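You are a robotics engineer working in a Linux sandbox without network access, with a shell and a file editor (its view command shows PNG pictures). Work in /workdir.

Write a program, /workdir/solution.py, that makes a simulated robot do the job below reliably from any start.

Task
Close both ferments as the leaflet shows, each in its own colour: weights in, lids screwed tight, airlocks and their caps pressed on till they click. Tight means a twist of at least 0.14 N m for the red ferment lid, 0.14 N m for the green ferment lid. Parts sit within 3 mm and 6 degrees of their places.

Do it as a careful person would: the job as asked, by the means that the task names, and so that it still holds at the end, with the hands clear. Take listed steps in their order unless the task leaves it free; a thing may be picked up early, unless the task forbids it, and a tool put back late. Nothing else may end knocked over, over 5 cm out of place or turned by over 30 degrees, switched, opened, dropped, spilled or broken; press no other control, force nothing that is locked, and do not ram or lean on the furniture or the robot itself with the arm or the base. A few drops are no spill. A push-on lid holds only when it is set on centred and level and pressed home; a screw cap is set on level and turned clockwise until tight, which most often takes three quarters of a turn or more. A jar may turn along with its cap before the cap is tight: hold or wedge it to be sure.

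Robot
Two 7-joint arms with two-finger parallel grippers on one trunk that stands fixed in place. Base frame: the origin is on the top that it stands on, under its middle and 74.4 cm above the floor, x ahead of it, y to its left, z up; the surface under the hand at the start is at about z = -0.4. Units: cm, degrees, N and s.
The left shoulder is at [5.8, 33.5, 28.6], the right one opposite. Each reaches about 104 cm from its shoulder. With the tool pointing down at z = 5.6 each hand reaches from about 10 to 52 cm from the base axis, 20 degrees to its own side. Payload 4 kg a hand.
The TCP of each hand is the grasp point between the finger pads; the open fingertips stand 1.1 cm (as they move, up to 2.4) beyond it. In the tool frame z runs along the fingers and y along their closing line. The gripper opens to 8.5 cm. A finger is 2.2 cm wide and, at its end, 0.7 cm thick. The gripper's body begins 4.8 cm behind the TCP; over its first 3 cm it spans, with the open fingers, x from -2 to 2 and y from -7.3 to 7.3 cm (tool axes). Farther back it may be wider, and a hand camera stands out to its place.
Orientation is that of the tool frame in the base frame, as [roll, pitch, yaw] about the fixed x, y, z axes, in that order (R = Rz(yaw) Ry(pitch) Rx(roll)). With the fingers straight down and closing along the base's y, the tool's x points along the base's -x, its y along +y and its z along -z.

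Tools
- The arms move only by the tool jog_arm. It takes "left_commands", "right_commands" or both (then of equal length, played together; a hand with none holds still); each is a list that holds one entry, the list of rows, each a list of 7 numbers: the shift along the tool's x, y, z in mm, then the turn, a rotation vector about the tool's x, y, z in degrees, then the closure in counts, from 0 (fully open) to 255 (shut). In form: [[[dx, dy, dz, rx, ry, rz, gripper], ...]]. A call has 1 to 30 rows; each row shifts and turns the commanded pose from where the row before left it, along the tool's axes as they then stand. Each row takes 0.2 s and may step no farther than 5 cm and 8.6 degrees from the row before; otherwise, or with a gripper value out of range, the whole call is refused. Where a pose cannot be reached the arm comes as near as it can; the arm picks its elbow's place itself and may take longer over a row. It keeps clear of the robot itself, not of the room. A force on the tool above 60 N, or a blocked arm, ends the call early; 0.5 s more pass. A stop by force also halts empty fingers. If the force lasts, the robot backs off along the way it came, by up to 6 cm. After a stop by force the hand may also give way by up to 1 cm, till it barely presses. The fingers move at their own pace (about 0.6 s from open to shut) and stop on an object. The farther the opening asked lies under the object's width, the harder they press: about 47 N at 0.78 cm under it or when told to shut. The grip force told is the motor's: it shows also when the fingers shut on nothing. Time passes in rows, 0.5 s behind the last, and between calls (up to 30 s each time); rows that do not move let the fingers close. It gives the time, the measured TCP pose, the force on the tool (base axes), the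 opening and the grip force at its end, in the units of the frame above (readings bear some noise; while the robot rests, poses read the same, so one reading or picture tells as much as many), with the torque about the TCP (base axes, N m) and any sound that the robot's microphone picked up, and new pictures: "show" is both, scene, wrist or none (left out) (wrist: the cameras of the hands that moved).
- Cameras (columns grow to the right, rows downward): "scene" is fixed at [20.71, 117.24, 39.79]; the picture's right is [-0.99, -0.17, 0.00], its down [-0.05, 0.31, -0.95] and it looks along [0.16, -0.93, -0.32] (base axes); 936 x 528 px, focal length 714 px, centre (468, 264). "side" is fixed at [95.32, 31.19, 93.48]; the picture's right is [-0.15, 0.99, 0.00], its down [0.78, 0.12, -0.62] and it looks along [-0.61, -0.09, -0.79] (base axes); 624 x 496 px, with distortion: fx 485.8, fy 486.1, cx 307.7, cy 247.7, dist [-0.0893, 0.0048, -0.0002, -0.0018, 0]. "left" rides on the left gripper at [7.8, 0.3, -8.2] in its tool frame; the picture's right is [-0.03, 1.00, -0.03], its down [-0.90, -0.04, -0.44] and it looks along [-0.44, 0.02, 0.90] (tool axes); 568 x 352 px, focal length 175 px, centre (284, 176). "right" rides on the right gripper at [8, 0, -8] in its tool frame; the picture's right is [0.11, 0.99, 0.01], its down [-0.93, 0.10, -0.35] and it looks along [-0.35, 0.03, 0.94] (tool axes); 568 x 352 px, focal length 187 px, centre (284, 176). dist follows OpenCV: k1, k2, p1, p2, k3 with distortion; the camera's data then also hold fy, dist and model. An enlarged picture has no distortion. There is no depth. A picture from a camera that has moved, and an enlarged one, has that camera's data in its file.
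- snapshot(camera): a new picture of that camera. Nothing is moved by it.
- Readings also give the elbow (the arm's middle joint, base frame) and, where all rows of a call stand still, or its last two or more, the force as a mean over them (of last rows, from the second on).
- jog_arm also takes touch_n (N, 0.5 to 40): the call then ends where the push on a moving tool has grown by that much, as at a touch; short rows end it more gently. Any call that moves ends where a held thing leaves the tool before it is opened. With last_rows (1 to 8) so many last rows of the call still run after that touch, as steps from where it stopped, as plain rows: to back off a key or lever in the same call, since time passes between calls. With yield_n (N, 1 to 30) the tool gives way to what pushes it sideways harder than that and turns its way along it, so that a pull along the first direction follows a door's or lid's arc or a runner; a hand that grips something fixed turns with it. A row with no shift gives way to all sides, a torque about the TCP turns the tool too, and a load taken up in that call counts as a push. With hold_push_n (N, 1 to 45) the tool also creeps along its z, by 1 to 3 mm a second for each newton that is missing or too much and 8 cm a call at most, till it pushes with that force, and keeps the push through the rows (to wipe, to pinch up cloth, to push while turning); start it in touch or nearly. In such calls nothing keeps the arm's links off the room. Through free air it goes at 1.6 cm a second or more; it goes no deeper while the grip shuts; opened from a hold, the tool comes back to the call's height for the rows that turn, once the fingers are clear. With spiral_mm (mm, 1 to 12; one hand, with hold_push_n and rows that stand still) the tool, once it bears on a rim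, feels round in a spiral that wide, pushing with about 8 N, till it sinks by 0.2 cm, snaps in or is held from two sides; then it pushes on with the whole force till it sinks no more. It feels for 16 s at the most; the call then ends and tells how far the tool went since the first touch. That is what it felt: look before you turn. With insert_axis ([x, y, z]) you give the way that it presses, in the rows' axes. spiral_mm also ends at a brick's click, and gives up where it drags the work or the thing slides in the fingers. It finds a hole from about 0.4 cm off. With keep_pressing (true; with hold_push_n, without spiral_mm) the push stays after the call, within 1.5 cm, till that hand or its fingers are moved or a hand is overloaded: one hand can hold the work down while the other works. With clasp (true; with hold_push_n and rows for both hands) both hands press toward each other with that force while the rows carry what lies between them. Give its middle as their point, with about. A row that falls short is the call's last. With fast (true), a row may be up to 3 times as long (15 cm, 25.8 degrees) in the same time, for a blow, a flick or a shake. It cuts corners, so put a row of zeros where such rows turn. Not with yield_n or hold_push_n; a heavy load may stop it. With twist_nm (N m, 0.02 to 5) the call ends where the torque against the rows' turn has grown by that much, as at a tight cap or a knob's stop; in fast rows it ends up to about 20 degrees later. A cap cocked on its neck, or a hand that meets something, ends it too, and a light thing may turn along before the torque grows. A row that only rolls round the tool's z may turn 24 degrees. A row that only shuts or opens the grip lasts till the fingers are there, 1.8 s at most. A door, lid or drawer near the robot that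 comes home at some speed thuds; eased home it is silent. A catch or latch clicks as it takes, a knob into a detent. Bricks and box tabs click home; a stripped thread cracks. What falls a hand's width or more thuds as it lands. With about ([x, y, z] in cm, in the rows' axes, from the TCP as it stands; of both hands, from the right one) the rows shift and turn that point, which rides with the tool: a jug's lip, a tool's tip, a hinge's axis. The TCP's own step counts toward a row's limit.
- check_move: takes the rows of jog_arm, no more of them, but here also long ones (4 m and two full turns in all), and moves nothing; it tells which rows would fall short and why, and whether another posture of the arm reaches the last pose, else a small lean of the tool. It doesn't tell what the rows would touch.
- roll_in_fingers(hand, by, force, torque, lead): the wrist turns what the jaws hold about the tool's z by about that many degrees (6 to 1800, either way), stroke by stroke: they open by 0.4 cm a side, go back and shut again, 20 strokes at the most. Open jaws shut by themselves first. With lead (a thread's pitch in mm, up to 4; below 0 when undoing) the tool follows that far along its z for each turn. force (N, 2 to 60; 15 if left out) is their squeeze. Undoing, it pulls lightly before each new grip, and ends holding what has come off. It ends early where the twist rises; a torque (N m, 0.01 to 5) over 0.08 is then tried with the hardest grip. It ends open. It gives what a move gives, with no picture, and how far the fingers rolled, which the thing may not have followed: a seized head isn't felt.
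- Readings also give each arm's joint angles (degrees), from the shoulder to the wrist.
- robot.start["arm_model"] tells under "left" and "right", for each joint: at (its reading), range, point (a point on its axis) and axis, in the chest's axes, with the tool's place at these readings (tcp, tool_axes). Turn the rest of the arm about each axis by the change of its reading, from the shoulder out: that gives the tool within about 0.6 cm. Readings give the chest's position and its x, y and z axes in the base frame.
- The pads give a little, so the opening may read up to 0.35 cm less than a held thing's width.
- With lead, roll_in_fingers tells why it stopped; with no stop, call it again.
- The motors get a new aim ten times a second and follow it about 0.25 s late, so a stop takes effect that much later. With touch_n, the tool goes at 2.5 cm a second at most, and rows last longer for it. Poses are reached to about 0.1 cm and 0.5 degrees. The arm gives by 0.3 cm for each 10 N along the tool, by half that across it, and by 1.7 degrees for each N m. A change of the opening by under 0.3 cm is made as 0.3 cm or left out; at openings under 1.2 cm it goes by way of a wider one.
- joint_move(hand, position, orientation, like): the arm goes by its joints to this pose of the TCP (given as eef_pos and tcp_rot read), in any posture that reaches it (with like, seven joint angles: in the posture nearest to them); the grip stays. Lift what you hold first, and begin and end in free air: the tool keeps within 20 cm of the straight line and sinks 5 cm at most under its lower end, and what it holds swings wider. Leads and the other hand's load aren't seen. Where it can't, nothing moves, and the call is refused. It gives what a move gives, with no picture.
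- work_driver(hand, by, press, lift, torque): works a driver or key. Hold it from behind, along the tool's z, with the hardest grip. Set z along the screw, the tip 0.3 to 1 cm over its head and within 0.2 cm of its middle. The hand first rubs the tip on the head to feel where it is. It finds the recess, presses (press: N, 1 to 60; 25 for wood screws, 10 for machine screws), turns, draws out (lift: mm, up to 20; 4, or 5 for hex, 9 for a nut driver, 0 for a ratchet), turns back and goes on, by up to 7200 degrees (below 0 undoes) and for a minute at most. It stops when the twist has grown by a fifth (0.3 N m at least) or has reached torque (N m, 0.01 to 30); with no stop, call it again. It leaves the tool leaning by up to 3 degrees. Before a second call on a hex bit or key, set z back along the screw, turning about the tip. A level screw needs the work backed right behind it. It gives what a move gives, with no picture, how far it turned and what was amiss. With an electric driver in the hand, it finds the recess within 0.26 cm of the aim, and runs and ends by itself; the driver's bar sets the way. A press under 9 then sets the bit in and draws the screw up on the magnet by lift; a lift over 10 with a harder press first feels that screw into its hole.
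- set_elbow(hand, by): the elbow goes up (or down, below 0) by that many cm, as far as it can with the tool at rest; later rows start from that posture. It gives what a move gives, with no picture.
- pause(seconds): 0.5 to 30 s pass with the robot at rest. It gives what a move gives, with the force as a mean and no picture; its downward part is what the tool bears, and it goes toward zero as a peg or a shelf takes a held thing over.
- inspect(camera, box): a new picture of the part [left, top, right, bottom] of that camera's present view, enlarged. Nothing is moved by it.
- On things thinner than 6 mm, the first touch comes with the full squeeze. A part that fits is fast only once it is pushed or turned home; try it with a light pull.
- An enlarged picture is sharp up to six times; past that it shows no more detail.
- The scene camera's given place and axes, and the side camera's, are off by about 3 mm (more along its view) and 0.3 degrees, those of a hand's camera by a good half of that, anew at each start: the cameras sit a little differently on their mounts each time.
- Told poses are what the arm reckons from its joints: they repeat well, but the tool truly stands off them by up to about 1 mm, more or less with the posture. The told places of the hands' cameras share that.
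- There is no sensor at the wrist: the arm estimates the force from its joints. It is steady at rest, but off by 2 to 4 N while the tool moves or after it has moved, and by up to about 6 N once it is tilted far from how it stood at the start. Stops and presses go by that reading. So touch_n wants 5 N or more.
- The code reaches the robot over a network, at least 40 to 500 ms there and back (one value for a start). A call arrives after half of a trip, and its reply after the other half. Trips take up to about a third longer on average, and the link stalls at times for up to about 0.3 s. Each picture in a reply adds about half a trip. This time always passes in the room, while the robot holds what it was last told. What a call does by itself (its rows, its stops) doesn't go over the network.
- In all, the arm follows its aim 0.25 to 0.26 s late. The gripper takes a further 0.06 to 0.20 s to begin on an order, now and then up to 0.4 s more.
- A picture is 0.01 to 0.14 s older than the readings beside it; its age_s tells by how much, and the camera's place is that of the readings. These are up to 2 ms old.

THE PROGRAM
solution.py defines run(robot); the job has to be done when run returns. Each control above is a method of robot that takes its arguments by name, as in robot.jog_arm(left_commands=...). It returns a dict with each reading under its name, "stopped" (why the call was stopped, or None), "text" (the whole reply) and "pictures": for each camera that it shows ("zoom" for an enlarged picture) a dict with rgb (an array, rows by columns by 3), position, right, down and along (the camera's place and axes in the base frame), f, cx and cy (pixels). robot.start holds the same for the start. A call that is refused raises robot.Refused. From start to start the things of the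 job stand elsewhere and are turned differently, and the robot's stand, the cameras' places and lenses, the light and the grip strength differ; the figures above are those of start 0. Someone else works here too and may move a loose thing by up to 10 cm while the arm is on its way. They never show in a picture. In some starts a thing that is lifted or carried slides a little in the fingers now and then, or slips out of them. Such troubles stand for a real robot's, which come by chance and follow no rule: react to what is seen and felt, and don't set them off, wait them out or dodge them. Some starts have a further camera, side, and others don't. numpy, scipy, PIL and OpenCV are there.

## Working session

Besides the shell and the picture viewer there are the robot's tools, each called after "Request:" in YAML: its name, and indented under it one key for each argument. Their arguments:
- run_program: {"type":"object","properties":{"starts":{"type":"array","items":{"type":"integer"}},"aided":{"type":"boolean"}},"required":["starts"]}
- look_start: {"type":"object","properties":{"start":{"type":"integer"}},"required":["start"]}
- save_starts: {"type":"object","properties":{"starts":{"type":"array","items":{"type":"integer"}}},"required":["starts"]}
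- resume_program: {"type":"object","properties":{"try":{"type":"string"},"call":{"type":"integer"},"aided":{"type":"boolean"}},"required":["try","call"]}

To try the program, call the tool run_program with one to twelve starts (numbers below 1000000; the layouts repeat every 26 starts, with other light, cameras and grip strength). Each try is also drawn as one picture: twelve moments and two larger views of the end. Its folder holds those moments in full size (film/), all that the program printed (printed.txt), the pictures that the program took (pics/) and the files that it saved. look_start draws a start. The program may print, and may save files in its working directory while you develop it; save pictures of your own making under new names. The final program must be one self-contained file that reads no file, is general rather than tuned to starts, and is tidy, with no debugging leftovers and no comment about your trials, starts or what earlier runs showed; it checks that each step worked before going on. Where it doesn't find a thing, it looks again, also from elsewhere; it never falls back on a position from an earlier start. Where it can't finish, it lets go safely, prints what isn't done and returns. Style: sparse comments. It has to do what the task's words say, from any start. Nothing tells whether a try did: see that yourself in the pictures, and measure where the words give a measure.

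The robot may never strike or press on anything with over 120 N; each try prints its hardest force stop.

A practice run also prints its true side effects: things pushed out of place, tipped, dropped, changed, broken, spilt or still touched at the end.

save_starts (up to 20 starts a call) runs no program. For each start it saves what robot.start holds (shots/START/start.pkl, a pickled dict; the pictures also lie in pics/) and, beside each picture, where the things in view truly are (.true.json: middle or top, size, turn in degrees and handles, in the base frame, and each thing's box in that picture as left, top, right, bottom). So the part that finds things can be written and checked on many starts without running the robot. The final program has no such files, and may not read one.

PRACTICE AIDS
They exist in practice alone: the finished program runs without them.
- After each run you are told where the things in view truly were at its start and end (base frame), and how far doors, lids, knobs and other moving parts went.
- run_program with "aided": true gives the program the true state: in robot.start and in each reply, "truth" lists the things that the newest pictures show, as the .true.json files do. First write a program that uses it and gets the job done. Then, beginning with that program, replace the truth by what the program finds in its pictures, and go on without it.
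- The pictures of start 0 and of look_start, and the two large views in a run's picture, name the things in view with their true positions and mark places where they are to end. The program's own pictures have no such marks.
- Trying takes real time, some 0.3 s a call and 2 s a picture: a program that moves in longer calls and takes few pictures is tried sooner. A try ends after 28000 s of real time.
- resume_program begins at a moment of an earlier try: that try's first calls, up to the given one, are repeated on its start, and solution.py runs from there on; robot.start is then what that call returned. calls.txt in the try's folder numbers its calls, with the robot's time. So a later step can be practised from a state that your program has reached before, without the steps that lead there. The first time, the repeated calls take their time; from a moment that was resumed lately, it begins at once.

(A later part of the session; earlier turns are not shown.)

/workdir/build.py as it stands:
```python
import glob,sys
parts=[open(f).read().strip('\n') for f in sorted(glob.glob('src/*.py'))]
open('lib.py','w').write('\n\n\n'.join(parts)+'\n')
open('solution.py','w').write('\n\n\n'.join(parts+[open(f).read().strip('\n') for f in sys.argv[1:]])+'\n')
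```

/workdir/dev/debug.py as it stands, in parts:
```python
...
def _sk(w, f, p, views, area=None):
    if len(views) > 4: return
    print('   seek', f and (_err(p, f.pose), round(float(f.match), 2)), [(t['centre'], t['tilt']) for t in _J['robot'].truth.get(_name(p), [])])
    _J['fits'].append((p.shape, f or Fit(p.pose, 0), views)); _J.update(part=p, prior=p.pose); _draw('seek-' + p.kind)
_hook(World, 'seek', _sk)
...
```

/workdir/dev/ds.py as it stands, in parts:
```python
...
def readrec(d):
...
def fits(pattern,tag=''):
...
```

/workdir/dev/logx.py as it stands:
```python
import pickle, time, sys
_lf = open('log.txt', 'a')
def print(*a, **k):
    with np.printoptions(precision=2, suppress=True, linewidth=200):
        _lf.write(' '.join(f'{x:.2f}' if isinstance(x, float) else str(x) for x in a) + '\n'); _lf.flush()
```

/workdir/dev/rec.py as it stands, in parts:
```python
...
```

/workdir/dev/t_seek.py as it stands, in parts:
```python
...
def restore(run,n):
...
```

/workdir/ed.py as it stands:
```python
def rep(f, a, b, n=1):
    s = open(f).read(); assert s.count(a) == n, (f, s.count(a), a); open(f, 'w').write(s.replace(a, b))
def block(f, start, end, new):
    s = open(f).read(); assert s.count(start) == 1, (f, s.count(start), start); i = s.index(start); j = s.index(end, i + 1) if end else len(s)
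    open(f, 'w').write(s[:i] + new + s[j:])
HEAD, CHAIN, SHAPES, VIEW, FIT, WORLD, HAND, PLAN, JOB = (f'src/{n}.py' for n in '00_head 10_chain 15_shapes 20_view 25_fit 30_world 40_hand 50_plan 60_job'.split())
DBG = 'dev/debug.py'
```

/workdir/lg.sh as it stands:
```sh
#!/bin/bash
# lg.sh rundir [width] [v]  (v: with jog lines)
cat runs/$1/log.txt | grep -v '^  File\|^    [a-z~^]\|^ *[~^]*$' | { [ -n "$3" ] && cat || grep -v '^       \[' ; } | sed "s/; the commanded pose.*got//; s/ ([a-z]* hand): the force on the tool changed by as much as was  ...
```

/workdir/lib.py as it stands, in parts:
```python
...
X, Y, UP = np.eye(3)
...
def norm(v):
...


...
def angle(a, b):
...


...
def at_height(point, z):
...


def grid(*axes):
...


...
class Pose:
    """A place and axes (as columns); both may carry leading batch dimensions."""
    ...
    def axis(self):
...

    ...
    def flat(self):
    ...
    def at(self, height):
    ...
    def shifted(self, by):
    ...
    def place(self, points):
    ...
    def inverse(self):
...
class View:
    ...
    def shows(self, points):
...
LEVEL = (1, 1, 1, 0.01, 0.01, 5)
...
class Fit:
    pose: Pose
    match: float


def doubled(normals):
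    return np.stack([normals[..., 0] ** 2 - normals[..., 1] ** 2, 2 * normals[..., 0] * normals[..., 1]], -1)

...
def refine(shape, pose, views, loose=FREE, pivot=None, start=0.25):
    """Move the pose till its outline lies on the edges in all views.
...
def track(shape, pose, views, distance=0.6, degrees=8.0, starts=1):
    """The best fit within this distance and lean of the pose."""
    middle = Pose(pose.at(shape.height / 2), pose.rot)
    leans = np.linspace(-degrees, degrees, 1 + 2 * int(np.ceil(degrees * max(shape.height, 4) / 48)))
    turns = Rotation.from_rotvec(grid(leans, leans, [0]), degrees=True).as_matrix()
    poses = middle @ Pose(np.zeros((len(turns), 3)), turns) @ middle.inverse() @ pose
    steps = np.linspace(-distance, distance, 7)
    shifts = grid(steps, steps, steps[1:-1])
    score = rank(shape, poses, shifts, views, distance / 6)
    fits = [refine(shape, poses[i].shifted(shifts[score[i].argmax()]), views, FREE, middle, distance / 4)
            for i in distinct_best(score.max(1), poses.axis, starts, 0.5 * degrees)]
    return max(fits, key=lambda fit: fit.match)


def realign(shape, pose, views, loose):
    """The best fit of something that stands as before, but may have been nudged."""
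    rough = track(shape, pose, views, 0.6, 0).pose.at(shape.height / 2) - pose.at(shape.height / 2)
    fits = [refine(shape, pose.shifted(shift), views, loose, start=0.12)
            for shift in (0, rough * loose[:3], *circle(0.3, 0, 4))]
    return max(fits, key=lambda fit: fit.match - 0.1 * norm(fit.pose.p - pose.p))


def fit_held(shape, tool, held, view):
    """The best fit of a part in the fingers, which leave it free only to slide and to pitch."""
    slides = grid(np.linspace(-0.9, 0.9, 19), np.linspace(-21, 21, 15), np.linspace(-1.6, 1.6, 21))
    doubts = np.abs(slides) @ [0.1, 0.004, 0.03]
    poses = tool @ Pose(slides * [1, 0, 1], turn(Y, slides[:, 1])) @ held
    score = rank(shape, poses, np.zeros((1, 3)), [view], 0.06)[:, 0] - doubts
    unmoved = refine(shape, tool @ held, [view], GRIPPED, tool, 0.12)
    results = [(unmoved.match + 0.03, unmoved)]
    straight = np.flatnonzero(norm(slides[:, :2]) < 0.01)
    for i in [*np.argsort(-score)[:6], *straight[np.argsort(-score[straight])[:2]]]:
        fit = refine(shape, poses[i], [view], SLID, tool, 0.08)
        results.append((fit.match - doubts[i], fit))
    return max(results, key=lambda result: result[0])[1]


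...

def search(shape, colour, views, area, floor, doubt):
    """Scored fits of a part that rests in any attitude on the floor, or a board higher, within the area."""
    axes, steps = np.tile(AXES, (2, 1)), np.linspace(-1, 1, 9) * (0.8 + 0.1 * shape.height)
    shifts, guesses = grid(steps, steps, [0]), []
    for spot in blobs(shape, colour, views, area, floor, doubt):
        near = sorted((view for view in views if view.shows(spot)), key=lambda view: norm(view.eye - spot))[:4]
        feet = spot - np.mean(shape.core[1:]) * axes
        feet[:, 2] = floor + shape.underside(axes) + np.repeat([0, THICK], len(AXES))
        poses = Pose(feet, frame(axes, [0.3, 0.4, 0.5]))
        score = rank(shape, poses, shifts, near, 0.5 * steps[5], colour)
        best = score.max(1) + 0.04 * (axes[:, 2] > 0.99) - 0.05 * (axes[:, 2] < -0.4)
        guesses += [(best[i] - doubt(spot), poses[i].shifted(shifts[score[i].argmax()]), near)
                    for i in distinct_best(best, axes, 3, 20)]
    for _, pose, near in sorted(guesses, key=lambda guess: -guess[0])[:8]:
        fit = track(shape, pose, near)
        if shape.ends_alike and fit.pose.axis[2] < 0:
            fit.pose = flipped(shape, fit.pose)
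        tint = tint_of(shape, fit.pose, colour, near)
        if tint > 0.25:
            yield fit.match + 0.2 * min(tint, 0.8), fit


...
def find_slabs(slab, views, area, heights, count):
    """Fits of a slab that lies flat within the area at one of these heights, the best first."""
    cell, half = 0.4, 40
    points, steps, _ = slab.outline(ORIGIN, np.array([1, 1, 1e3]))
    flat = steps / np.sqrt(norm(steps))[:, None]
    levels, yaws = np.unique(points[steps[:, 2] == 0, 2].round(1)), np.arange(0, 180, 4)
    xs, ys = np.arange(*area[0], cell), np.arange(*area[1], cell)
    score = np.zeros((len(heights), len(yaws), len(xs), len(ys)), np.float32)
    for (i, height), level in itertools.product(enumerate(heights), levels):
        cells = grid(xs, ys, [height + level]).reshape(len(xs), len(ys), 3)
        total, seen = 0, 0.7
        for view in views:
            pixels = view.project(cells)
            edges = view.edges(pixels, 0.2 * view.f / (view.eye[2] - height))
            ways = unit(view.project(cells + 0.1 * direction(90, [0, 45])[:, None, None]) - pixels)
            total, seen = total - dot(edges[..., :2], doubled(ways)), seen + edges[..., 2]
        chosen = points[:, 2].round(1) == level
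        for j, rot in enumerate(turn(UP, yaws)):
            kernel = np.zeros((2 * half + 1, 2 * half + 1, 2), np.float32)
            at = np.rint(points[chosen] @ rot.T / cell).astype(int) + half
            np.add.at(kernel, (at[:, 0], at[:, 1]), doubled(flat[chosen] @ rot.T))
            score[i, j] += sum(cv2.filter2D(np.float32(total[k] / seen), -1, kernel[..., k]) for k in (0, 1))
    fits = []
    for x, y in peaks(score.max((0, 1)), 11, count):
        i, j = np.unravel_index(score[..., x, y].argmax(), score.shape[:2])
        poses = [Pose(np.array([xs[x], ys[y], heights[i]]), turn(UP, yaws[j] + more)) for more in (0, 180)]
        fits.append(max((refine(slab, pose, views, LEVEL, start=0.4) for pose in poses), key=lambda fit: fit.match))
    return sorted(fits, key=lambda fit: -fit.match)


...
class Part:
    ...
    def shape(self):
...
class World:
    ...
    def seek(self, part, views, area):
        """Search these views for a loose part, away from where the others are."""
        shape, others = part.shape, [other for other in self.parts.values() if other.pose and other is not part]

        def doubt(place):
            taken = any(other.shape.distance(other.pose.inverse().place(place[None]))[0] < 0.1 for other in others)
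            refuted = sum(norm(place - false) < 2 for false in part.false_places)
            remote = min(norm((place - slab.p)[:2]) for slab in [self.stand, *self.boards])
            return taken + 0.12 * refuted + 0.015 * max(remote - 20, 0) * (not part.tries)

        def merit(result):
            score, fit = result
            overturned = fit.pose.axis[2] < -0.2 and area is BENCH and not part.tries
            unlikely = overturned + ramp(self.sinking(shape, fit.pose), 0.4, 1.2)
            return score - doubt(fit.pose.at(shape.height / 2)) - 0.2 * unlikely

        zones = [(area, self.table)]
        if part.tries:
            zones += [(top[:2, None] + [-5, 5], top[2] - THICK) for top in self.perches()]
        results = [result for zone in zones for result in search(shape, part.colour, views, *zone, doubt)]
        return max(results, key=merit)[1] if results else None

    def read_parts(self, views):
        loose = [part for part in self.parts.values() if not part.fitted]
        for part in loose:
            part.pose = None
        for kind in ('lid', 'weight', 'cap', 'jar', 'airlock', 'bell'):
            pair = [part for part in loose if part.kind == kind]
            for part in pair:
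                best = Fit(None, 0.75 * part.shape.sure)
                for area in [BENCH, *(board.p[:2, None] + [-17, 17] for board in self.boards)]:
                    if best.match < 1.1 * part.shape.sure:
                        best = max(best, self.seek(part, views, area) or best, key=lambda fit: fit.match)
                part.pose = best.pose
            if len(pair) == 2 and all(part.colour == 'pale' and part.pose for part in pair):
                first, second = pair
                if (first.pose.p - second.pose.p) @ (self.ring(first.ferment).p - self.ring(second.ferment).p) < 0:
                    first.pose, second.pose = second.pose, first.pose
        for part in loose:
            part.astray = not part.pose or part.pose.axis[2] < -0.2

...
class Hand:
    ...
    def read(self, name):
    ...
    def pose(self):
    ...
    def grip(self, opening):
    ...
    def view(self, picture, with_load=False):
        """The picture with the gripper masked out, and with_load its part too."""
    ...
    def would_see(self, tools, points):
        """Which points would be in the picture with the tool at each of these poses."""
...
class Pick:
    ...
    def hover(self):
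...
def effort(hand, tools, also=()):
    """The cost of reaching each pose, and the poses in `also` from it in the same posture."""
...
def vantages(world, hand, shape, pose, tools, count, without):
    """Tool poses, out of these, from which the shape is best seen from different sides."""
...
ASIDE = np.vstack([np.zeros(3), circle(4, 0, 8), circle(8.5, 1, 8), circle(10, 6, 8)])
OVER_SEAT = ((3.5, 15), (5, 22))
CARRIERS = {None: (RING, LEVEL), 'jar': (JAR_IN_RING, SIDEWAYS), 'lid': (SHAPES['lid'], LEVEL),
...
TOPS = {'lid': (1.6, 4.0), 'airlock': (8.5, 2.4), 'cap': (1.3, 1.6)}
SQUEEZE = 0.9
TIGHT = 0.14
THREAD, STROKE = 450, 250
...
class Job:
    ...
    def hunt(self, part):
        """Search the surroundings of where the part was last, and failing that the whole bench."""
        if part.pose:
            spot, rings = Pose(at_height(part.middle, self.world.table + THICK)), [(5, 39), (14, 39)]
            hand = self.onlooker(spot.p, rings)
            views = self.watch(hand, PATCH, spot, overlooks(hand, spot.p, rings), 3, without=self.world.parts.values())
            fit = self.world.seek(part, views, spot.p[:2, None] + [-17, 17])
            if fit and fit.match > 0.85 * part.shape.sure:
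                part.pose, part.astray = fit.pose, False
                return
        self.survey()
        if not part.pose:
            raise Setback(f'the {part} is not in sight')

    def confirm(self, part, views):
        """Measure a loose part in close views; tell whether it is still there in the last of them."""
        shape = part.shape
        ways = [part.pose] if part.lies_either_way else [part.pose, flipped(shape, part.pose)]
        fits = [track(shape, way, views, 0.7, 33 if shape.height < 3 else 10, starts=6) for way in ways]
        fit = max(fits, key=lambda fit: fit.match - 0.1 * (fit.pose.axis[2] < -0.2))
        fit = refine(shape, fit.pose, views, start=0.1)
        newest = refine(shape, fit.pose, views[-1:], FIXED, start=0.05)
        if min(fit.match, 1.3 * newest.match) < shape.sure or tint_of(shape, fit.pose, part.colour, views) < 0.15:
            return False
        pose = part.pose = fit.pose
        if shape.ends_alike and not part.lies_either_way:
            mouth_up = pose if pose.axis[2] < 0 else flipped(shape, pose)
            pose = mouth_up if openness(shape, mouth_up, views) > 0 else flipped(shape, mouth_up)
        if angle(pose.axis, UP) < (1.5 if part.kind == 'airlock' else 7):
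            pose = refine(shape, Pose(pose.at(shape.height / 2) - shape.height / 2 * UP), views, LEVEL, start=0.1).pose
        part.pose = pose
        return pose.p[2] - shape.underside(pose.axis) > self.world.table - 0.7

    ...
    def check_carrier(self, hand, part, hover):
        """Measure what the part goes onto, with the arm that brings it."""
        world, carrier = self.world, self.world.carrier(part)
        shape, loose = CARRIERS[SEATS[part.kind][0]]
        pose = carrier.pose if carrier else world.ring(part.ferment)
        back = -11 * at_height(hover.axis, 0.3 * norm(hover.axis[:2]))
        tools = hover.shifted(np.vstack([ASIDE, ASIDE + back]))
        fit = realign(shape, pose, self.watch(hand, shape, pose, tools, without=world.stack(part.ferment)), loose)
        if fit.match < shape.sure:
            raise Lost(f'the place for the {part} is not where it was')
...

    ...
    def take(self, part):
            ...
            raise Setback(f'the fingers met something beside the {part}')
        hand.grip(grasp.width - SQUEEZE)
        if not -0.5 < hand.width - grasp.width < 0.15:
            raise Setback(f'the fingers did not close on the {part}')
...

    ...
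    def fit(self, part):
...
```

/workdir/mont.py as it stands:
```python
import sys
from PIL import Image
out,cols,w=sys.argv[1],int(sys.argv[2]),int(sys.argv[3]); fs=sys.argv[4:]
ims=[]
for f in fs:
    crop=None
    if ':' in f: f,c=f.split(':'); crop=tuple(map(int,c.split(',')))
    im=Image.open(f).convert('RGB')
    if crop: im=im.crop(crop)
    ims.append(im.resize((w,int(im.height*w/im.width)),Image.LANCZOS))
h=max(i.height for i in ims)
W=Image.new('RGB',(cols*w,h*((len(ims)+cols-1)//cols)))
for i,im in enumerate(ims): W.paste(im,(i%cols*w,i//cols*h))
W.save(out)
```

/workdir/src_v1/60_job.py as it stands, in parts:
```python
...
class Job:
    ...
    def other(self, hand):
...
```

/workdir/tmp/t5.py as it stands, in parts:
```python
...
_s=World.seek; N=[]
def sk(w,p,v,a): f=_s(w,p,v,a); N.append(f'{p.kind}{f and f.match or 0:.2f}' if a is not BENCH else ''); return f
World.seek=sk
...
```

```bash
cd /workdir && cat > tmp/e.py <<'EOF'
from ed import *
rep(FIT, """        near = sorted((view for view in views if view.shows(spot)), key=lambda view: norm(view.eye - spot))[:4]
""", """        near = nearest_views(views, spot)
""")
rep(FIT, """def search(""", """def nearest_views(views, point):
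    return sorted((view for view in views if view.shows(point)), key=lambda view: norm(view.eye - point))[:4]


def search(""")
rep(FIT, """def realign(""", """def polish(shape, pose, views):
    \"\"\"The best fit near a rough one, whose lean may be far off if the part is flat.\"\"\"
    return track(shape, pose, views, 0.7, 33 if shape.height < 3 else 10, starts=6)


def realign(""")
rep(JOB, "fits = [track(shape, way, views, 0.7, 33 if shape.height < 3 else 10, starts=6) for way in ways]\n        fit = max(fits, key=", "fits = [polish(shape, way, views) for way in ways]\n        fit = max(fits, key=")
rep(WORLD, """        return max(results, key=merit)[1] if results else None
""", """        if not results:
            return Fit(None, 0)
        rough = max(results, key=merit)[1]
        return max(rough, polish(shape, rough.pose, nearest_views(views, rough.pose.at(shape.height / 2))))
""")
rep(WORLD, "best = max(best, self.seek(part, views, area) or best, key=lambda fit: fit.match)", "best = max(best, self.seek(part, views, area))")
rep(FIT, """    match: float
""", """    match: float

    def __lt__(self, other):
        return self.match < other.match
""")
rep(FIT, "    return max(fits, key=lambda fit: fit.match)\n", "    return max(fits)\n")
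rep(FIT, "fits.append(max((refine(slab, pose, views, LEVEL, start=0.4) for pose in poses), key=lambda fit: fit.match))", "fits.append(max(refine(slab, pose, views, LEVEL, start=0.4) for pose in poses))")
rep(FIT, "return sorted(fits, key=lambda fit: -fit.match)", "return sorted(fits, reverse=True)")
rep(JOB, "if fit and fit.match > 0.85", "if fit.match > 0.85")
rep(DBG, "    if len(views) > 4: return\n", "    if len(views) > 4: return\n    f = f.pose and f\n")
EOF
./e; sed -i 's/{f and f.match or 0:.2f}/{f.match:.2f}/' tmp/t5.py; sed -i 's/f=w.seek(p,r\[.views.\],c\[:2,None\]+\[-17,17\]);/& f=f.pose and f;/' dev/t_seek.py
PYTHONPATH=$PYTHONPATH:. python3 tmp/t5.py '018*' > tmp/c1.txt 2>&1 & 
cat > tmp/t6.py <<'EOF'
from dev.sv import *
for run,n0,n in(('022_start9',420,448),('020_start7',None,151),('022_start13',None,472),('022_start12',419,447),('022_start9',None,373)):
    r=[r for r in fits(run,'held') if r['n']==n][0]
    n0=max(k for k in [int(f.split('_')[-1][:-4]) for f in glob.glob(f'runs/{run}/state_*')] if k<n)
    j=restore(run,n0); w=j.world; p=w.parts[r['part'].split()[0],r['shape']]
    R=readrec('runs/'+run); j.readings.update(R[n-1][2]); h=[h for h in j.hands if h.side==R[n][1]['camera']][0]; del R
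    h.part,h.held=p,r['tool'].inverse()@r['pose']; h.opening=h.width-.9
    def watch(hand,shape,pose,tools,count=2,margin=1.2,without=()):
        ts=vantages(w,hand,shape,pose,tools,count,[hand.part,*without]); pts=pose.place(shape.ring_points)
        print(run,n,p.kind,[(t.p-tools.p[0],round(float(hand.would_see(t[None],pts).mean()),2),effort(hand,t[None])) for t in ts],angle(*[(t@hand.mount).p-pose.p for t in ts])); raise Setback
    j.watch=watch
    try: j.check_carrier(h,p,h.pose.shifted(1.5*UP))
    except Setback: pass
EOF
./py tmp/t6.py; python3 dev/t_seek.py '0[12][0289]*'; wait; cat tmp/c1.txt
```

```text
unused: [] long: [] lines 1890
022_start9 448 bell [(array([4., 0., 0.]), 0.28, array([1.53])), (array([ 3.94, 10.69, -2.3 ]), 0.47, array([1.57]))] 22.357000852103905
020_start7 151 jar [(array([11.05, -3.62, -2.26]), 0.21, array([1.29])), (array([ -2.03, -16.7 ,   2.74]), 0.38, array([1.9]))] 34.240588275209525
022_start13 472 bell [(array([-8.29,  3.23, -3.3 ]), 1.0, array([1.67])), (array([0., 0., 0.]), 0.63, array([0.83]))] 24.937200746640514
022_start12 447 bell [(array([ 7.35, -0.31, -2.3 ]), 1.0, array([0.43])), (array([ 3.35,  8.19, -3.3 ]), 1.0, array([0.31]))] 29.711282009835525
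022_start9 373 airlock [(array([ 4.35,  2.32, -2.3 ]), 1.0, array([0.58])), (array([ 1.86, -3.69, -2.3 ]), 1.0, array([0.24]))] 28.55459715603342
019_start19 128 cap (array([-0.02,  0.17, -0.07]), 90, 0.68) 90 3s
019_start19 167 cap (array([-0.16,  0.23, -0.18]), 5, 0.8) 180 3s
019_start19 174 cap (array([-0.11,  0.21, -0.2 ]), 5, 0.8) 180 4s
019_start19 181 cap (array([-0.13,  0.2 , -0.17]), 5, 0.8) 180 4s
019_start19 188 cap (array([-0.13,  0.21, -0.2 ]), 5, 0.82) 180 3s
019_start19 195 cap (array([-0.13,  0.21, -0.17]), 4, 0.8) 180 4s
019_start19 230 lid (array([-0.07,  0.06,  0.04]), 90, 0.76) 90 2s
019_start19 257 lid (array([-0.07,  0.02,  0.06]), 180, 0.76) 180 2s
019_start19 266 lid (array([-0.03,  0.07,  0.11]), 179, 0.76) 180 4s
019_start19 275 lid (array([-0.06,  0.04,  0.06]), 180, 0.76) 180 2s
019_start19 283 lid (array([-0.06,  0.03,  0.06]), 180, 0.75) 180 3s
019_start19 291 lid (array([-0.06,  0.03,  0.06]), 180, 0.76) 180 3s
019_start19 333 weight (array([-0.03,  0.  , -0.14]), 94, 0.51) 92 3s
019_start19 433 weight (array([-0.1 , -0.04, -0.22]), 95, 0.53) 92 2s
019_start19 517 weight (array([ 0.03,  0.01, -0.17]), 94, 0.53) 92 3s
019_start19 602 weight (array([ 0.02,  0.01, -0.18]), 94, 0.54) 92 3s
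019_start19 687 weight (array([ 0.02, -0.01, -0.18]), 94, 0.54) 92 2s
019_start19 772 weight (array([ 0.03, -0.01, -0.17]), 94, 0.54) 92 2s
019_start19 881 cap (array([-0.05,  0.02, -0.13]), 88, 0.64) 90 2s
019_start19 911 cap (array([-0.05,  0.06, -0.46]), 13, 0.72) 180 2s
019_start19 1002 lid (array([0.12, 0.01, 0.05]), 90, 0.77) 90 4s
019_start19 1029 lid (array([-0.03,  0.03,  0.17]), 180, 0.74) 180 2s
019_start19 1042 lid (array([-0.01,  0.04,  0.16]), 180, 0.76) 180 2s
019_start19 1057 lid (array([0.06, 0.04, 0.19]), 180, 0.79) 180 3s
019_start19 1132 bell (array([-0.08,  0.05,  0.16]), 90, 0.83) 89 3s
019_start19 1159 bell (array([-0.03,  0.05,  0.06]), 89, 0.79) 89 3s
019_start3 113 jar (array([ 0.02,  0.05, -0.11]), 90, 0.54) 90 4s
019_start3 170 jar (array([ 0.31, -0.26, -0.66]), 78, 0.56) 83 7s
019_start3 244 weight (array([ 0.01, -0.11, -0.42]), 4, 0.71) 0 3s
019_start3 302 weight (array([ 0.16, -0.07, -0.47]), 1, 0.82) 0 3s
019_start3 325 weight (array([ 0.13, -0.16, -0.61]), 149, 0.66) 133 3s
019_start3 371 weight (array([ 0.06, -0.09, -0.13]), 5, 0.71) 0 4s
019_start3 617 lid (array([ 0.11, -0.07, -0.12]), 1, 0.86) 0 2s
019_start3 711 airlock (array([ 0.07, -0.1 , -0.3 ]), 89, 0.63) 90 3s
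019_start3 778 bell (array([ 0.11,  0.02, -0.07]), 87, 0.86) 88 3s
019_start3 845 cap (array([ 12.58, -34.93,  -6.6 ]), 2, 0.75) 0 3s
019_start3 871 cap (array([ 12.53, -35.  ,  -6.69]), 4, 0.74) 0 4s
019_start3 922 cap (array([ 0.12,  0.07, -0.51]), 8, 0.69) 180 1s
019_start3 973 cap (array([ 0.12,  0.11, -0.55]), 8, 0.68) 180 1s
019_start8 113 jar (array([ 0.11,  0.12, -0.7 ]), 83, 0.52) 83 6s
019_start8 190 jar (array([-0.07, -0.03, -0.08]), 0, 0.62) 0 4s
019_start8 246 jar (array([-0.1 ,  0.11, -0.27]), 99, 0.46) 101 6s
019_start8 266 jar (array([-0.09,  0.12, -0.08]), 101, 0.59) 101 3s
019_start8 334 weight (array([ 0.01, -0.14, -0.38]), 5, 0.75) 0 5s
019_start8 394 weight (array([ 0.05,  0.12, -0.14]), 109, 0.53) 109 2s
019_start8 562 weight (array([24.2 , 42.79, -6.3 ]), 77, 0.41) 0 2s
019_start8 833 lid (array([-0.1 ,  0.  , -0.02]), 0, 0.88) 0 3s
019_start8 926 airlock (array([-0.18, -0.06, -0.09]), 89, 0.66) 90 2s
019_start8 935 airlock (array([-0.05, -0.16, -0.04]), 88, 0.59) 90 2s
019_start8 944 airlock (array([-0.04, -0.16, -0.05]), 89, 0.59) 90 2s
019_start8 953 airlock (array([-0.04, -0.17, -0.04]), 88, 0.58) 90 2s
019_start8 962 airlock (array([-0.04, -0.14, -0.03]), 89, 0.59) 90 2s
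020_start2 175 weight (array([ 0.11, -0.07, -0.25]), 1, 0.82) 0 3s
020_start2 623 cap (array([-0.  , -0.04,  0.31]), 2, 0.83) 0 1s
020_start4 169 weight (array([0.2 , 0.05, 0.02]), 1, 0.82) 0 4s
020_start5 264 lid (array([ 0.07, -0.03,  0.11]), 1, 0.87) 0 1s
020_start7 120 jar (array([ 0.17, -0.04, -0.34]), 89, 0.57) 90 4s
022_start11 296 weight (array([37.49, -4.57, -8.93]), 99, 0.38) 0 4s
022_start11 393 weight (array([36.02, -8.7 ,  0.96]), 62, 0.28) 0 3s
022_start14 405 airlock (array([ 0.13,  0.1 , -0.08]), 89, 0.62) 90 2s
022_start14 489 bell (array([ 0.07,  0.02, -0.2 ]), 0, 0.88) 0 2s
022_start15 317 lid (array([ 0.04, -0.06,  0.17]), 0, 0.91) 0 1s
data/sv_018_start16_0.pkl 7s 55s 2 True [-0.1  -0.   -0.03]
data/sv_018_start17_0.pkl 6s 60s 2 True [-0.16 -0.06  0.16]
data/sv_018_start1_0.pkl 6s 60s 2 True [-0.09 -0.07 -0.07] cap0.60 cap0.00
```

```bash
cd /workdir && cat > tmp/e.py <<'EOF'
from ed import *
rep(JOB, """        back = -11 * at_height(hover.axis, 0.3 * norm(hover.axis[:2]))
        tools = hover.shifted(np.vstack([ASIDE, ASIDE + back]))
""", """        ahead = at_height(hover.axis, 0.25 * norm(hover.axis[:2]))
        tools = hover.shifted(np.vstack([ASIDE - back * ahead for back in (0, 9, 17)]))
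""")
EOF
./e; ./py tmp/t6.py; ./lg.sh 022_start6 200 | head -12
```

```text
unused: [] long: [] lines 1890
022_start9 448 bell [(array([ 2.13,  9.84, -1.25]), 0.22, array([1.47])), (array([4., 0., 0.]), 0.28, array([1.53]))] 20.829651264184115
020_start7 151 jar [(array([14.86, -7.81,  1.8 ]), 0.11, array([1.14])), (array([  0.72, -21.95,   1.8 ]), 0.44, array([1.51]))] 32.17252398017506
022_start13 472 bell [(array([4., 0., 0.]), 0.51, array([0.71])), (array([-0.77, -0.09, -1.25]), 0.73, array([0.8]))] 23.0485676650833
022_start12 447 bell [(array([ 0.  , 12.71, -1.25]), 1.0, array([0.27])), (array([ 6.01,  6.7 , -2.25]), 1.0, array([0.33]))] 22.392607778436712
022_start9 373 airlock [(array([ 2.47, -9.03, -1.25]), 1.0, array([0.3])), (array([ 4.48, -3.02, -2.25]), 1.0, array([0.52]))] 22.512727903603746
calib left [-0.16 -0.06 -0.28] m 0.87
calib right [ 0.1 0.18 -0.05] m 0.88
[85 104s] survey table -0.78 stand [ 23.66 -11.4 -0.78] 2
[85 104s] 305r == red jar
 SWING [86 138s] [26.13 16. 45.04] [29.32 25.83 23.6 ] [ 68.28 49.63 -0. 42.69 0.05 88.07 -38.27] [ 77.6 37.6 19.1 27.1 -3. 117.5 -44. ]
 confirm [92 145s] True [0.72, 0.31] m 0.72 0.70 0.71 at [36.4 18.65 6.25] tilt 0.0 err [0.1 0.05 0.05] true tilt 0 
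 pick [93 148s] right cost 0.37 lean 0.00 tooltilt 0.00 open 8.20 [ 59. 45. -1. 62. 0. 72. -30.]
 taken m 0.65
 carrier [104 165s] m 0.73 0.71 moved [-0.02 -0.04 0.17] 
 load [106 168s] m 0.35 0.34 0.36 moved [-0.23 0.02 0.99] 0.93 at [27.03 -7.18 9.92] tilt 0.8 err [0.13 0.12 1.42] true tilt 0
 carrier [116 182s] m 0.75 0.74 moved [ 0.01 -0.01 0.05] 
 load [118 184s] m 0.57 0.42 0.57 moved [-0.11 -0.03 1.45] 0.37 at [27.11 -7. 9.43] tilt 0.7 err [0.11 0.1 0.03] true tilt 1
```

```bash
cd /workdir && cat src/10_chain.py | sed -n 1,40p; python3 - <<'EOF'
s=open('tmp/t6.py').read()
s=s.replace("        print(run,n,p.kind,","        T=tools[0]; print(T.rot[:,0],T.axis,(T@hand.mount).p-pose.at(shape.height)); G=grid([0,-4,-8],[0,6,12],[0,-9,-17]); print(hand.would_see(Pose(T.place(G),T.rot),pts).mean(1).reshape(3,9))\n        print(run,n,p.kind,")
open('tmp/t7.py','w').write(s)
EOF
./py tmp/t7.py | head -15; python3 mont.py tmp/b.png 2 568 runs/022_start9/pics/000_left.png runs/022_start9/pics/000_right.png
```

```text
# ---------------------------------------------------------------- arm and gripper geometry

class Chain:
    """Kinematics of one arm. Postures are planned with the elbow straight up."""

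    def __init__(self, model, chest, chest_axes):
        axes = np.array(chest_axes)
        self.limits = np.array(model['range'])
        self.points = np.array(model['point']) @ axes + chest
        self.axes = unit(np.array(model['axis']) @ axes)
        self.tcp = np.array(model['tcp']) @ axes + chest
        self.rot = (np.array(model['tool_axes']) @ axes).T
        upright = self._forward(-np.array([model['at']]))
        self.points, self.axes, self.tcp, self.rot = (item[0] for item in upright)
        self.signs = np.sign(self.axes.sum(1))
        self.shoulder = at_height(self.points[0], self.points[1, 2])
        self.upper, self.fore = np.diff(self.points[[1, 3, 5], 2])
        self.offset = self.points[5, 1] - self.points[0, 1]
        self.wrist = self.rot.T @ (self.points[5] - self.tcp)

    def _forward(self, q):
        rot, shift = np.tile(np.eye(3), (len(q), 1, 1)), np.zeros((len(q), 3))
        points, axes = [], []
        for point, axis, degrees in zip(self.points, self.axes, q.T):
            points.append(rot @ point + shift)
            axes.append(rot @ axis)
            rot = rot @ turn(axis, degrees)
            shift = points[-1] - rot @ point
        return np.stack(points, 1), np.stack(axes, 1), rot @ self.tcp + shift, rot @ self.rot

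    def forward(self, q):
        return Pose(*self._forward(q)[2:])

    def spine(self, q):
        """Points along the middle of the arm, from the shoulder to the TCP."""
        points, _, tcp, _ = self._forward(q)
        knots = [points[:, 1], points[:, 3], points[:, 5], tcp]
        return np.concatenate([np.linspace(a, b, 8, axis=1) for a, b in itertools.pairwise(knots)], 1)

    def solve(self, poses):
[-0. -0.  1.] [-0.9  -0.43 -0.  ] [ 8.81  4.   14.94]
[[0.21 0.06 0.28 0.   0.15 0.5  0.13 0.51 0.97]
 [0.26 0.2  0.68 0.   0.53 0.85 0.5  0.86 1.  ]
 [0.28 0.6  1.   0.44 0.95 1.   0.87 1.   1.  ]]
022_start9 448 bell [(array([ 2.13,  9.84, -1.25]), 0.22, array([1.47])), (array([4., 0., 0.]), 0.28, array([1.53]))] 20.829651264184115
[-0.06  0.14  0.99] [-0.46  0.88 -0.15] [ 3.98 -6.34 20.07]
[[0.02 0.   0.   0.   0.   0.   0.   0.2  0.33]
 [0.06 0.   0.   0.   0.02 0.   0.19 0.54 0.46]
 [0.02 0.   0.   0.21 0.23 0.   0.69 0.78 0.62]]
020_start7 151 jar [(array([14.86, -7.81,  1.8 ]), 0.11, array([1.14])), (array([  0.72, -21.95,   1.8 ]), 0.44, array([1.51]))] 32.17252398017506
[ 0. -0. -1.] [ 0.75 -0.66  0.  ] [-7.95  6.34 -0.99]
[[0.63 0.91 1.   0.63 0.91 1.   0.51 0.91 1.  ]
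 [0.25 0.56 0.79 0.25 0.56 0.79 0.18 0.56 0.79]
 [0.   0.06 0.33 0.   0.06 0.33 0.   0.06 0.33]]
022_start13 472 bell [(array([4., 0., 0.]), 0.51, array([0.71])), (array([-0.77, -0.09, -1.25]), 0.73, array([0.8]))] 23.0485676650833
```

View /workdir/tmp/b.png

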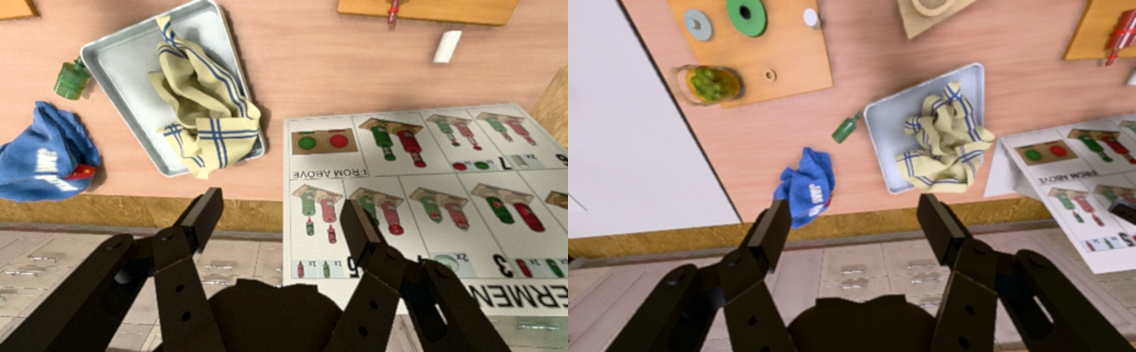

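```bash
cd /workdir && cat > tmp/e.py <<'EOF'
from ed import *
rep(JOB, """        ahead = at_height(hover.axis, 0.25 * norm(hover.axis[:2]))
        tools = hover.shifted(np.vstack([ASIDE - back * ahead for back in (0, 9, 17)]))
""", """        ahead = at_height(hover.axis, 0)
        tools = hover.shifted(np.vstack([ASIDE - back * ahead - down * norm(ahead) * UP for back, down in RETREATS]))
""")
rep(JOB, "OVER_SEAT = ", """# How far back and down a level hand may go to see past its fingers.
RETREATS = ((0, 0), (9, 1), (9, 7), (16, 7))
OVER_SEAT = """)
EOF
./e; ./py tmp/t6.py; ./lg.sh 022_start6 200 v | sed -n '/== red jar/,/== green jar/p'; python3 mont.py tmp/b.png 2 400 runs/022_start6/dbg/01{06,18}_held*
```

```text
unused: [] long: [] lines 1892
022_start9 448 bell [(array([ 8.14, -4.67, -6.  ]), 0.65, array([1.59])), (array([ 2.13,  9.84, -6.  ]), 0.71, array([1.36]))] 37.2564646887044
020_start7 151 jar [(array([ -1.89, -13.89,   0.01]), 0.37, array([1.83])), (array([14.4 , -6.93, -0.92]), 0.3, array([1.18]))] 33.65990369275043
022_start13 472 bell [(array([-6.78,  1.92, -7.  ]), 0.88, array([1.18])), (array([ 0.29, -1.15, -1.  ]), 0.65, array([0.52]))] 33.711118435481424
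022_start12 447 bell [(array([ 0.  , 12.71, -6.  ]), 1.0, array([0.26])), (array([ 6.01,  6.7 , -1.  ]), 1.0, array([0.34]))] 27.32323677352982
022_start9 373 airlock [(array([  1.41, -10.09,  -1.  ]), 0.95, array([0.22])), (array([ 5.07, -5.37, -1.  ]), 1.0, array([0.69]))] 20.640832237777957
[85 104s] 305r == red jar
 [86 138s] r 16 [26.13 16. 45.04] F [ 0.6 -1.1 0.7] Mz 0.03 w 8.53 0.10 j7 -44 ['right hand out of reach, approached as far as the arm can: row 11 (row 11: joint 6 at its end (1 is at the shoulder); s
 SWING [86 138s] [26.13 16. 45.04] [29.32 25.83 23.6 ] [ 68.28 49.63 -0. 42.69 0.05 88.07 -38.27] [ 77.6 37.6 19.1 27.1 -3. 117.5 -44. ]
 confirm [92 145s] True [0.72, 0.31] m 0.72 0.70 0.71 at [36.4 18.65 6.25] tilt 0.0 err [0.1 0.05 0.05] true tilt 0 
 pick [93 148s] right cost 0.37 lean 0.00 tooltilt 0.00 open 8.20 [ 59. 45. -1. 62. 0. 72. -30.]
 [98 156s] r 9 t8 [36.45 18.57 9.59] F [ 1.3 -1.7 1.6] Mz 0.12 w 8.20 0.00 j7 -29 
 [99 157s] r 1 [36.35 18.66 9.67] F [-1. 0.6 2.3] Mz 0.09 w 6.00 32.20 j7 -29 
 taken m 0.65
 carrier [104 165s] m 0.73 0.71 moved [-0.02 -0.04 0.17] 
 load [106 168s] m 0.35 0.34 0.36 moved [-0.23 0.02 0.99] 0.93 at [27.03 -7.18 9.92] tilt 0.8 err [0.13 0.12 1.42] true tilt 0
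 [110 175s] r 12 t8 [27.13 -6.96 12.45] F [-0.4 -0.8 -1.6] Mz 0.00 w 5.28 19.70 j7 2 ["stopped in row 8 TOUCH"] short 1.50
 [111 176s] r 7 t8 [27.18 -6.94 12.45] F [-0.2 -1.3 -2.1] Mz -0.07 w 5.28 19.50 j7 3 ["stopped in row 3 TOUCH"] short 1.50
 carrier [116 182s] m 0.75 0.74 moved [ 0.01 -0.01 0.05] 
 load [118 184s] m 0.57 0.42 0.57 moved [-0.11 -0.03 1.45] 0.37 at [27.11 -7. 9.43] tilt 0.7 err [0.11 0.1 0.03] true tilt 1
 [122 191s] r 12 t8 [27.32 -6.83 12.46] F [-0.5 -1.2 -1.1] Mz 0.10 w 5.25 18.80 j7 2 short 0.00
 [123 192s] r 1 [27.33 -6.82 12.49] F [-1. -1. 2.] Mz 0.07 w 6.65 0.10 j7 2 
 [125 196s] r 1 [27.29 -6.9 17.39] F [0.8 0.7 0.1] Mz -0.10 w 8.53 0.10 j7 3 
 seated [129 200s] True m 0.77 [ 0.02 0.09 -0.01]
 DONE [129 200s] true foot on carrier [-0.02 0.03 0.11] tilt 0 yaw 114.00 None
[129 200s] 451r == green jar
```

View /workdir/tmp/b.png

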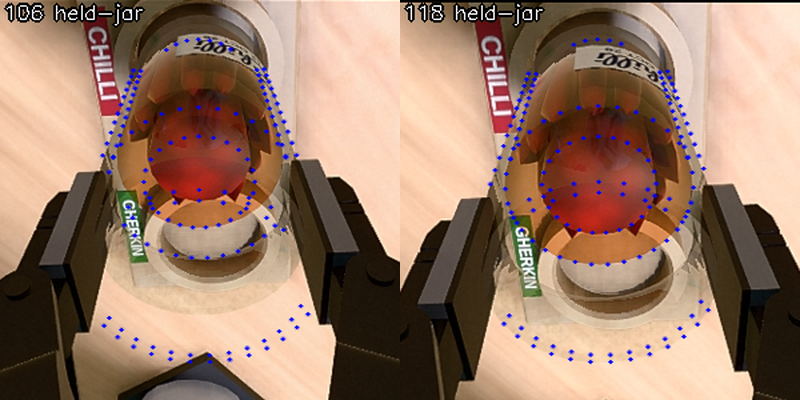

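```bash
cd /workdir && cat dev/t_held.py; ./py dev/t_held.py '0[12][028]*' > tmp/c1.txt 2>&1 & cd /workdir; sleep 3; cat > tmp/e.py <<'EOF'
from ed import *
rep(FIT, "np.linspace(-1.6, 1.6, 21))", "np.linspace(-1.6, 2.72, 28))")
rep(JOB, """        hand.grip(grasp.width - SQUEEZE)
        if not -0.5""", """        hand.grip(min(grasp.width, NECK) - SQUEEZE)
        if not -0.5""")
rep(JOB, "SQUEEZE = 0.9\n", "# A jar that slides in the fingers is still held by its neck.\nSQUEEZE, NECK = 0.9, 5.3\n")
EOF
./e; ./py dev/t_held.py '0[12][028]*' > tmp/c2.txt 2>&1; wait; cat tmp/c1.txt; echo; cat tmp/c2.txt
```

```text
import sys; sys.path.insert(0,'dev')
from ds import *
import collections
rng=np.random.default_rng(1); st=collections.defaultdict(list); t0=time.time(); n=0
for r in fits(sys.argv[1],'held'):
    S=SHAPES[r['shape']]; nm=[k for k,v in KN.items() if v[0]==r['shape'] and (v[1]=='pale' or v[1] in r['part'])][0]
    if nm not in r['truth']: continue
    m=r['prior'].at(S.height/2); t=min(r['truth'][nm],key=lambda t:norm(m-t['centre'])); T=r['tool']; H=T.inverse()@r['prior']
    for mode in range(int(sys.argv[2])):
        D=[ORIGIN,Pose(rng.uniform(-1,1)*UP),Pose(rng.uniform(-.6,.6,3)*[1,0,1],turn(Y,rng.uniform(-14,14)))][mode]
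        f=fit_held(S,T,D@H,r['views'][0]); n+=1; e=(t['centre']-f.pose.at(S.height/2))@T.rot; a=angle(f.pose.axis,UP)-t['tilt']
        if norm(e)>.25 or abs(a)>2.5: print(r['run'],r['n'],r['shape'],mode,'err',e,round(a,1),'m',round(f.match,2))
        else: st[r['shape']].append([*e,a,f.match])
for k,v in st.items(): print(k,len(v),np.mean(v,0),np.std(v,0),np.min(v,0)[-1].round(2))
print((time.time()-t0)/n)
unused: [] long: [] lines 1893
Traceback (most recent call last):
  File "/workdir/dev/t_held.py", line 9, in <module>
    for mode in range(int(sys.argv[2])):
                          ~~~~~~~~^^^
IndexError: list index out of range

Traceback (most recent call last):
  File "/workdir/dev/t_held.py", line 9, in <module>
    for mode in range(int(sys.argv[2])):
                          ~~~~~~~~^^^
IndexError: list index out of range
```

```bash
cd /workdir && ./py dev/t_held.py '0[12][028]*' 2 > tmp/c2.txt 2>&1 & cd /workdir; sleep 5; sed -i 's/np.linspace(-1.6, 2.72, 28))/np.linspace(-1.6, 1.6, 21))/' lib.py; python3 dev/t_held.py '0[12][028]*' 2 > tmp/c1.txt 2>&1; wait; cat tmp/c1.txt; echo; cat tmp/c2.txt
```

```text
018_start16 496 bell 1 err [ 0.13 -0.02 -0.54] -0.3 m 0.65
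018_start17 211 weight 0 err [-0.04  0.05  0.02] 3.0 m 0.84
020_start5 167 weight 0 err [-0.01  0.04 -0.05] 2.8 m 0.71
020_start5 167 weight 1 err [-0.    0.04 -0.06] 2.9 m 0.7
020_start5 436 airlock 1 err [ 0.   -0.03 -0.01] 3.6 m 0.66
020_start7 535 bell 0 err [-0.03  0.   -0.28] 1.9 m 0.74
022_start11 110 jar 0 err [ 0.09 -0.06 -0.24] 0.6 m 0.64
022_start11 110 jar 1 err [ 0.1  -0.06 -0.25] 0.8 m 0.64
022_start11 168 weight 0 err [ 0.04  0.   -0.04] -3.3 m 0.8
022_start11 857 bell 1 err [ 0.17  0.01 -0.41] 1.2 m 0.73
022_start12 513 bell 0 err [-0.23  0.02  0.15] 2.6 m 0.81
022_start12 513 bell 1 err [-0.25  0.02  0.18] 2.7 m 0.82
022_start13 517 bell 0 err [-0.2  -0.09  0.12] 2.0 m 0.81
022_start14 509 bell 0 err [ 0.04  0.01 -0.15] -2.5 m 0.72
022_start6 106 jar 0 err [-0.17 -0.03  1.42] 0.8 m 0.36
022_start6 106 jar 1 err [-0.22 -0.03  2.53] 0.8 m 0.3
jar 58 [-0.06 -0.   -0.03  0.23  0.53] [0.06 0.05 0.06 0.37 0.05] 0.42
weight 72 [-0.07 -0.01  0.01  0.23  0.82] [0.05 0.04 0.06 0.76 0.02] 0.77
lid 86 [-0.09  0.01  0.04  0.17  0.85] [0.04 0.04 0.05 0.29 0.04] 0.7
airlock 57 [-0.07  0.   -0.03 -0.05  0.67] [0.04 0.04 0.06 0.49 0.09] 0.49
bell 51 [-0.1  -0.01 -0.    0.06  0.74] [0.05 0.04 0.08 1.   0.08] 0.6
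cap 88 [-0.09 -0.    0.02  0.08  0.78] [0.05 0.04 0.08 0.7  0.03] 0.72
0.36695038436729216

018_start16 496 bell 1 err [ 0.13 -0.02 -0.54] -0.3 m 0.65
018_start17 211 weight 0 err [-0.04  0.05  0.02] 3.0 m 0.84
020_start5 167 weight 0 err [-0.01  0.04 -0.05] 2.8 m 0.71
020_start5 167 weight 1 err [-0.    0.04 -0.06] 2.9 m 0.7
020_start5 436 airlock 1 err [ 0.   -0.03 -0.01] 3.6 m 0.66
020_start7 535 bell 0 err [-0.03  0.   -0.28] 1.9 m 0.74
022_start11 110 jar 0 err [ 0.09 -0.06 -0.24] 0.6 m 0.64
022_start11 110 jar 1 err [ 0.1  -0.06 -0.25] 0.8 m 0.64
022_start11 168 weight 0 err [ 0.04  0.   -0.04] -3.3 m 0.8
022_start12 513 bell 0 err [-0.23  0.02  0.15] 2.6 m 0.81
022_start12 513 bell 1 err [-0.25  0.02  0.18] 2.7 m 0.82
022_start13 517 bell 0 err [-0.2  -0.09  0.12] 2.0 m 0.81
022_start14 509 bell 0 err [ 0.04  0.01 -0.15] -2.5 m 0.72
022_start15 479 bell 1 err [-0.24 -0.03  0.07] 2.8 m 0.72
jar 60 [-0.06 -0.   -0.03  0.23  0.53] [0.07 0.05 0.06 0.36 0.05] 0.42
weight 72 [-0.07 -0.01  0.01  0.23  0.82] [0.05 0.04 0.06 0.76 0.02] 0.77
lid 86 [-0.09  0.01  0.04  0.17  0.85] [0.04 0.04 0.05 0.29 0.04] 0.7
airlock 57 [-0.07  0.   -0.03 -0.05  0.67] [0.04 0.04 0.06 0.49 0.09] 0.49
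bell 51 [-0.11 -0.01 -0.    0.07  0.74] [0.05 0.04 0.08 1.01 0.08] 0.6
cap 88 [-0.09 -0.    0.02  0.08  0.78] [0.05 0.04 0.08 0.69 0.03] 0.72
0.46351928020192085
```

```bash
cd /workdir && ./py dev/lint.py && python3 build.py dev/logx.py dev/rec.py dev/debug.py && rm -rf src_v3 && cp -r src src_v3
```

```text
unused: [] long: [] lines 1893
```

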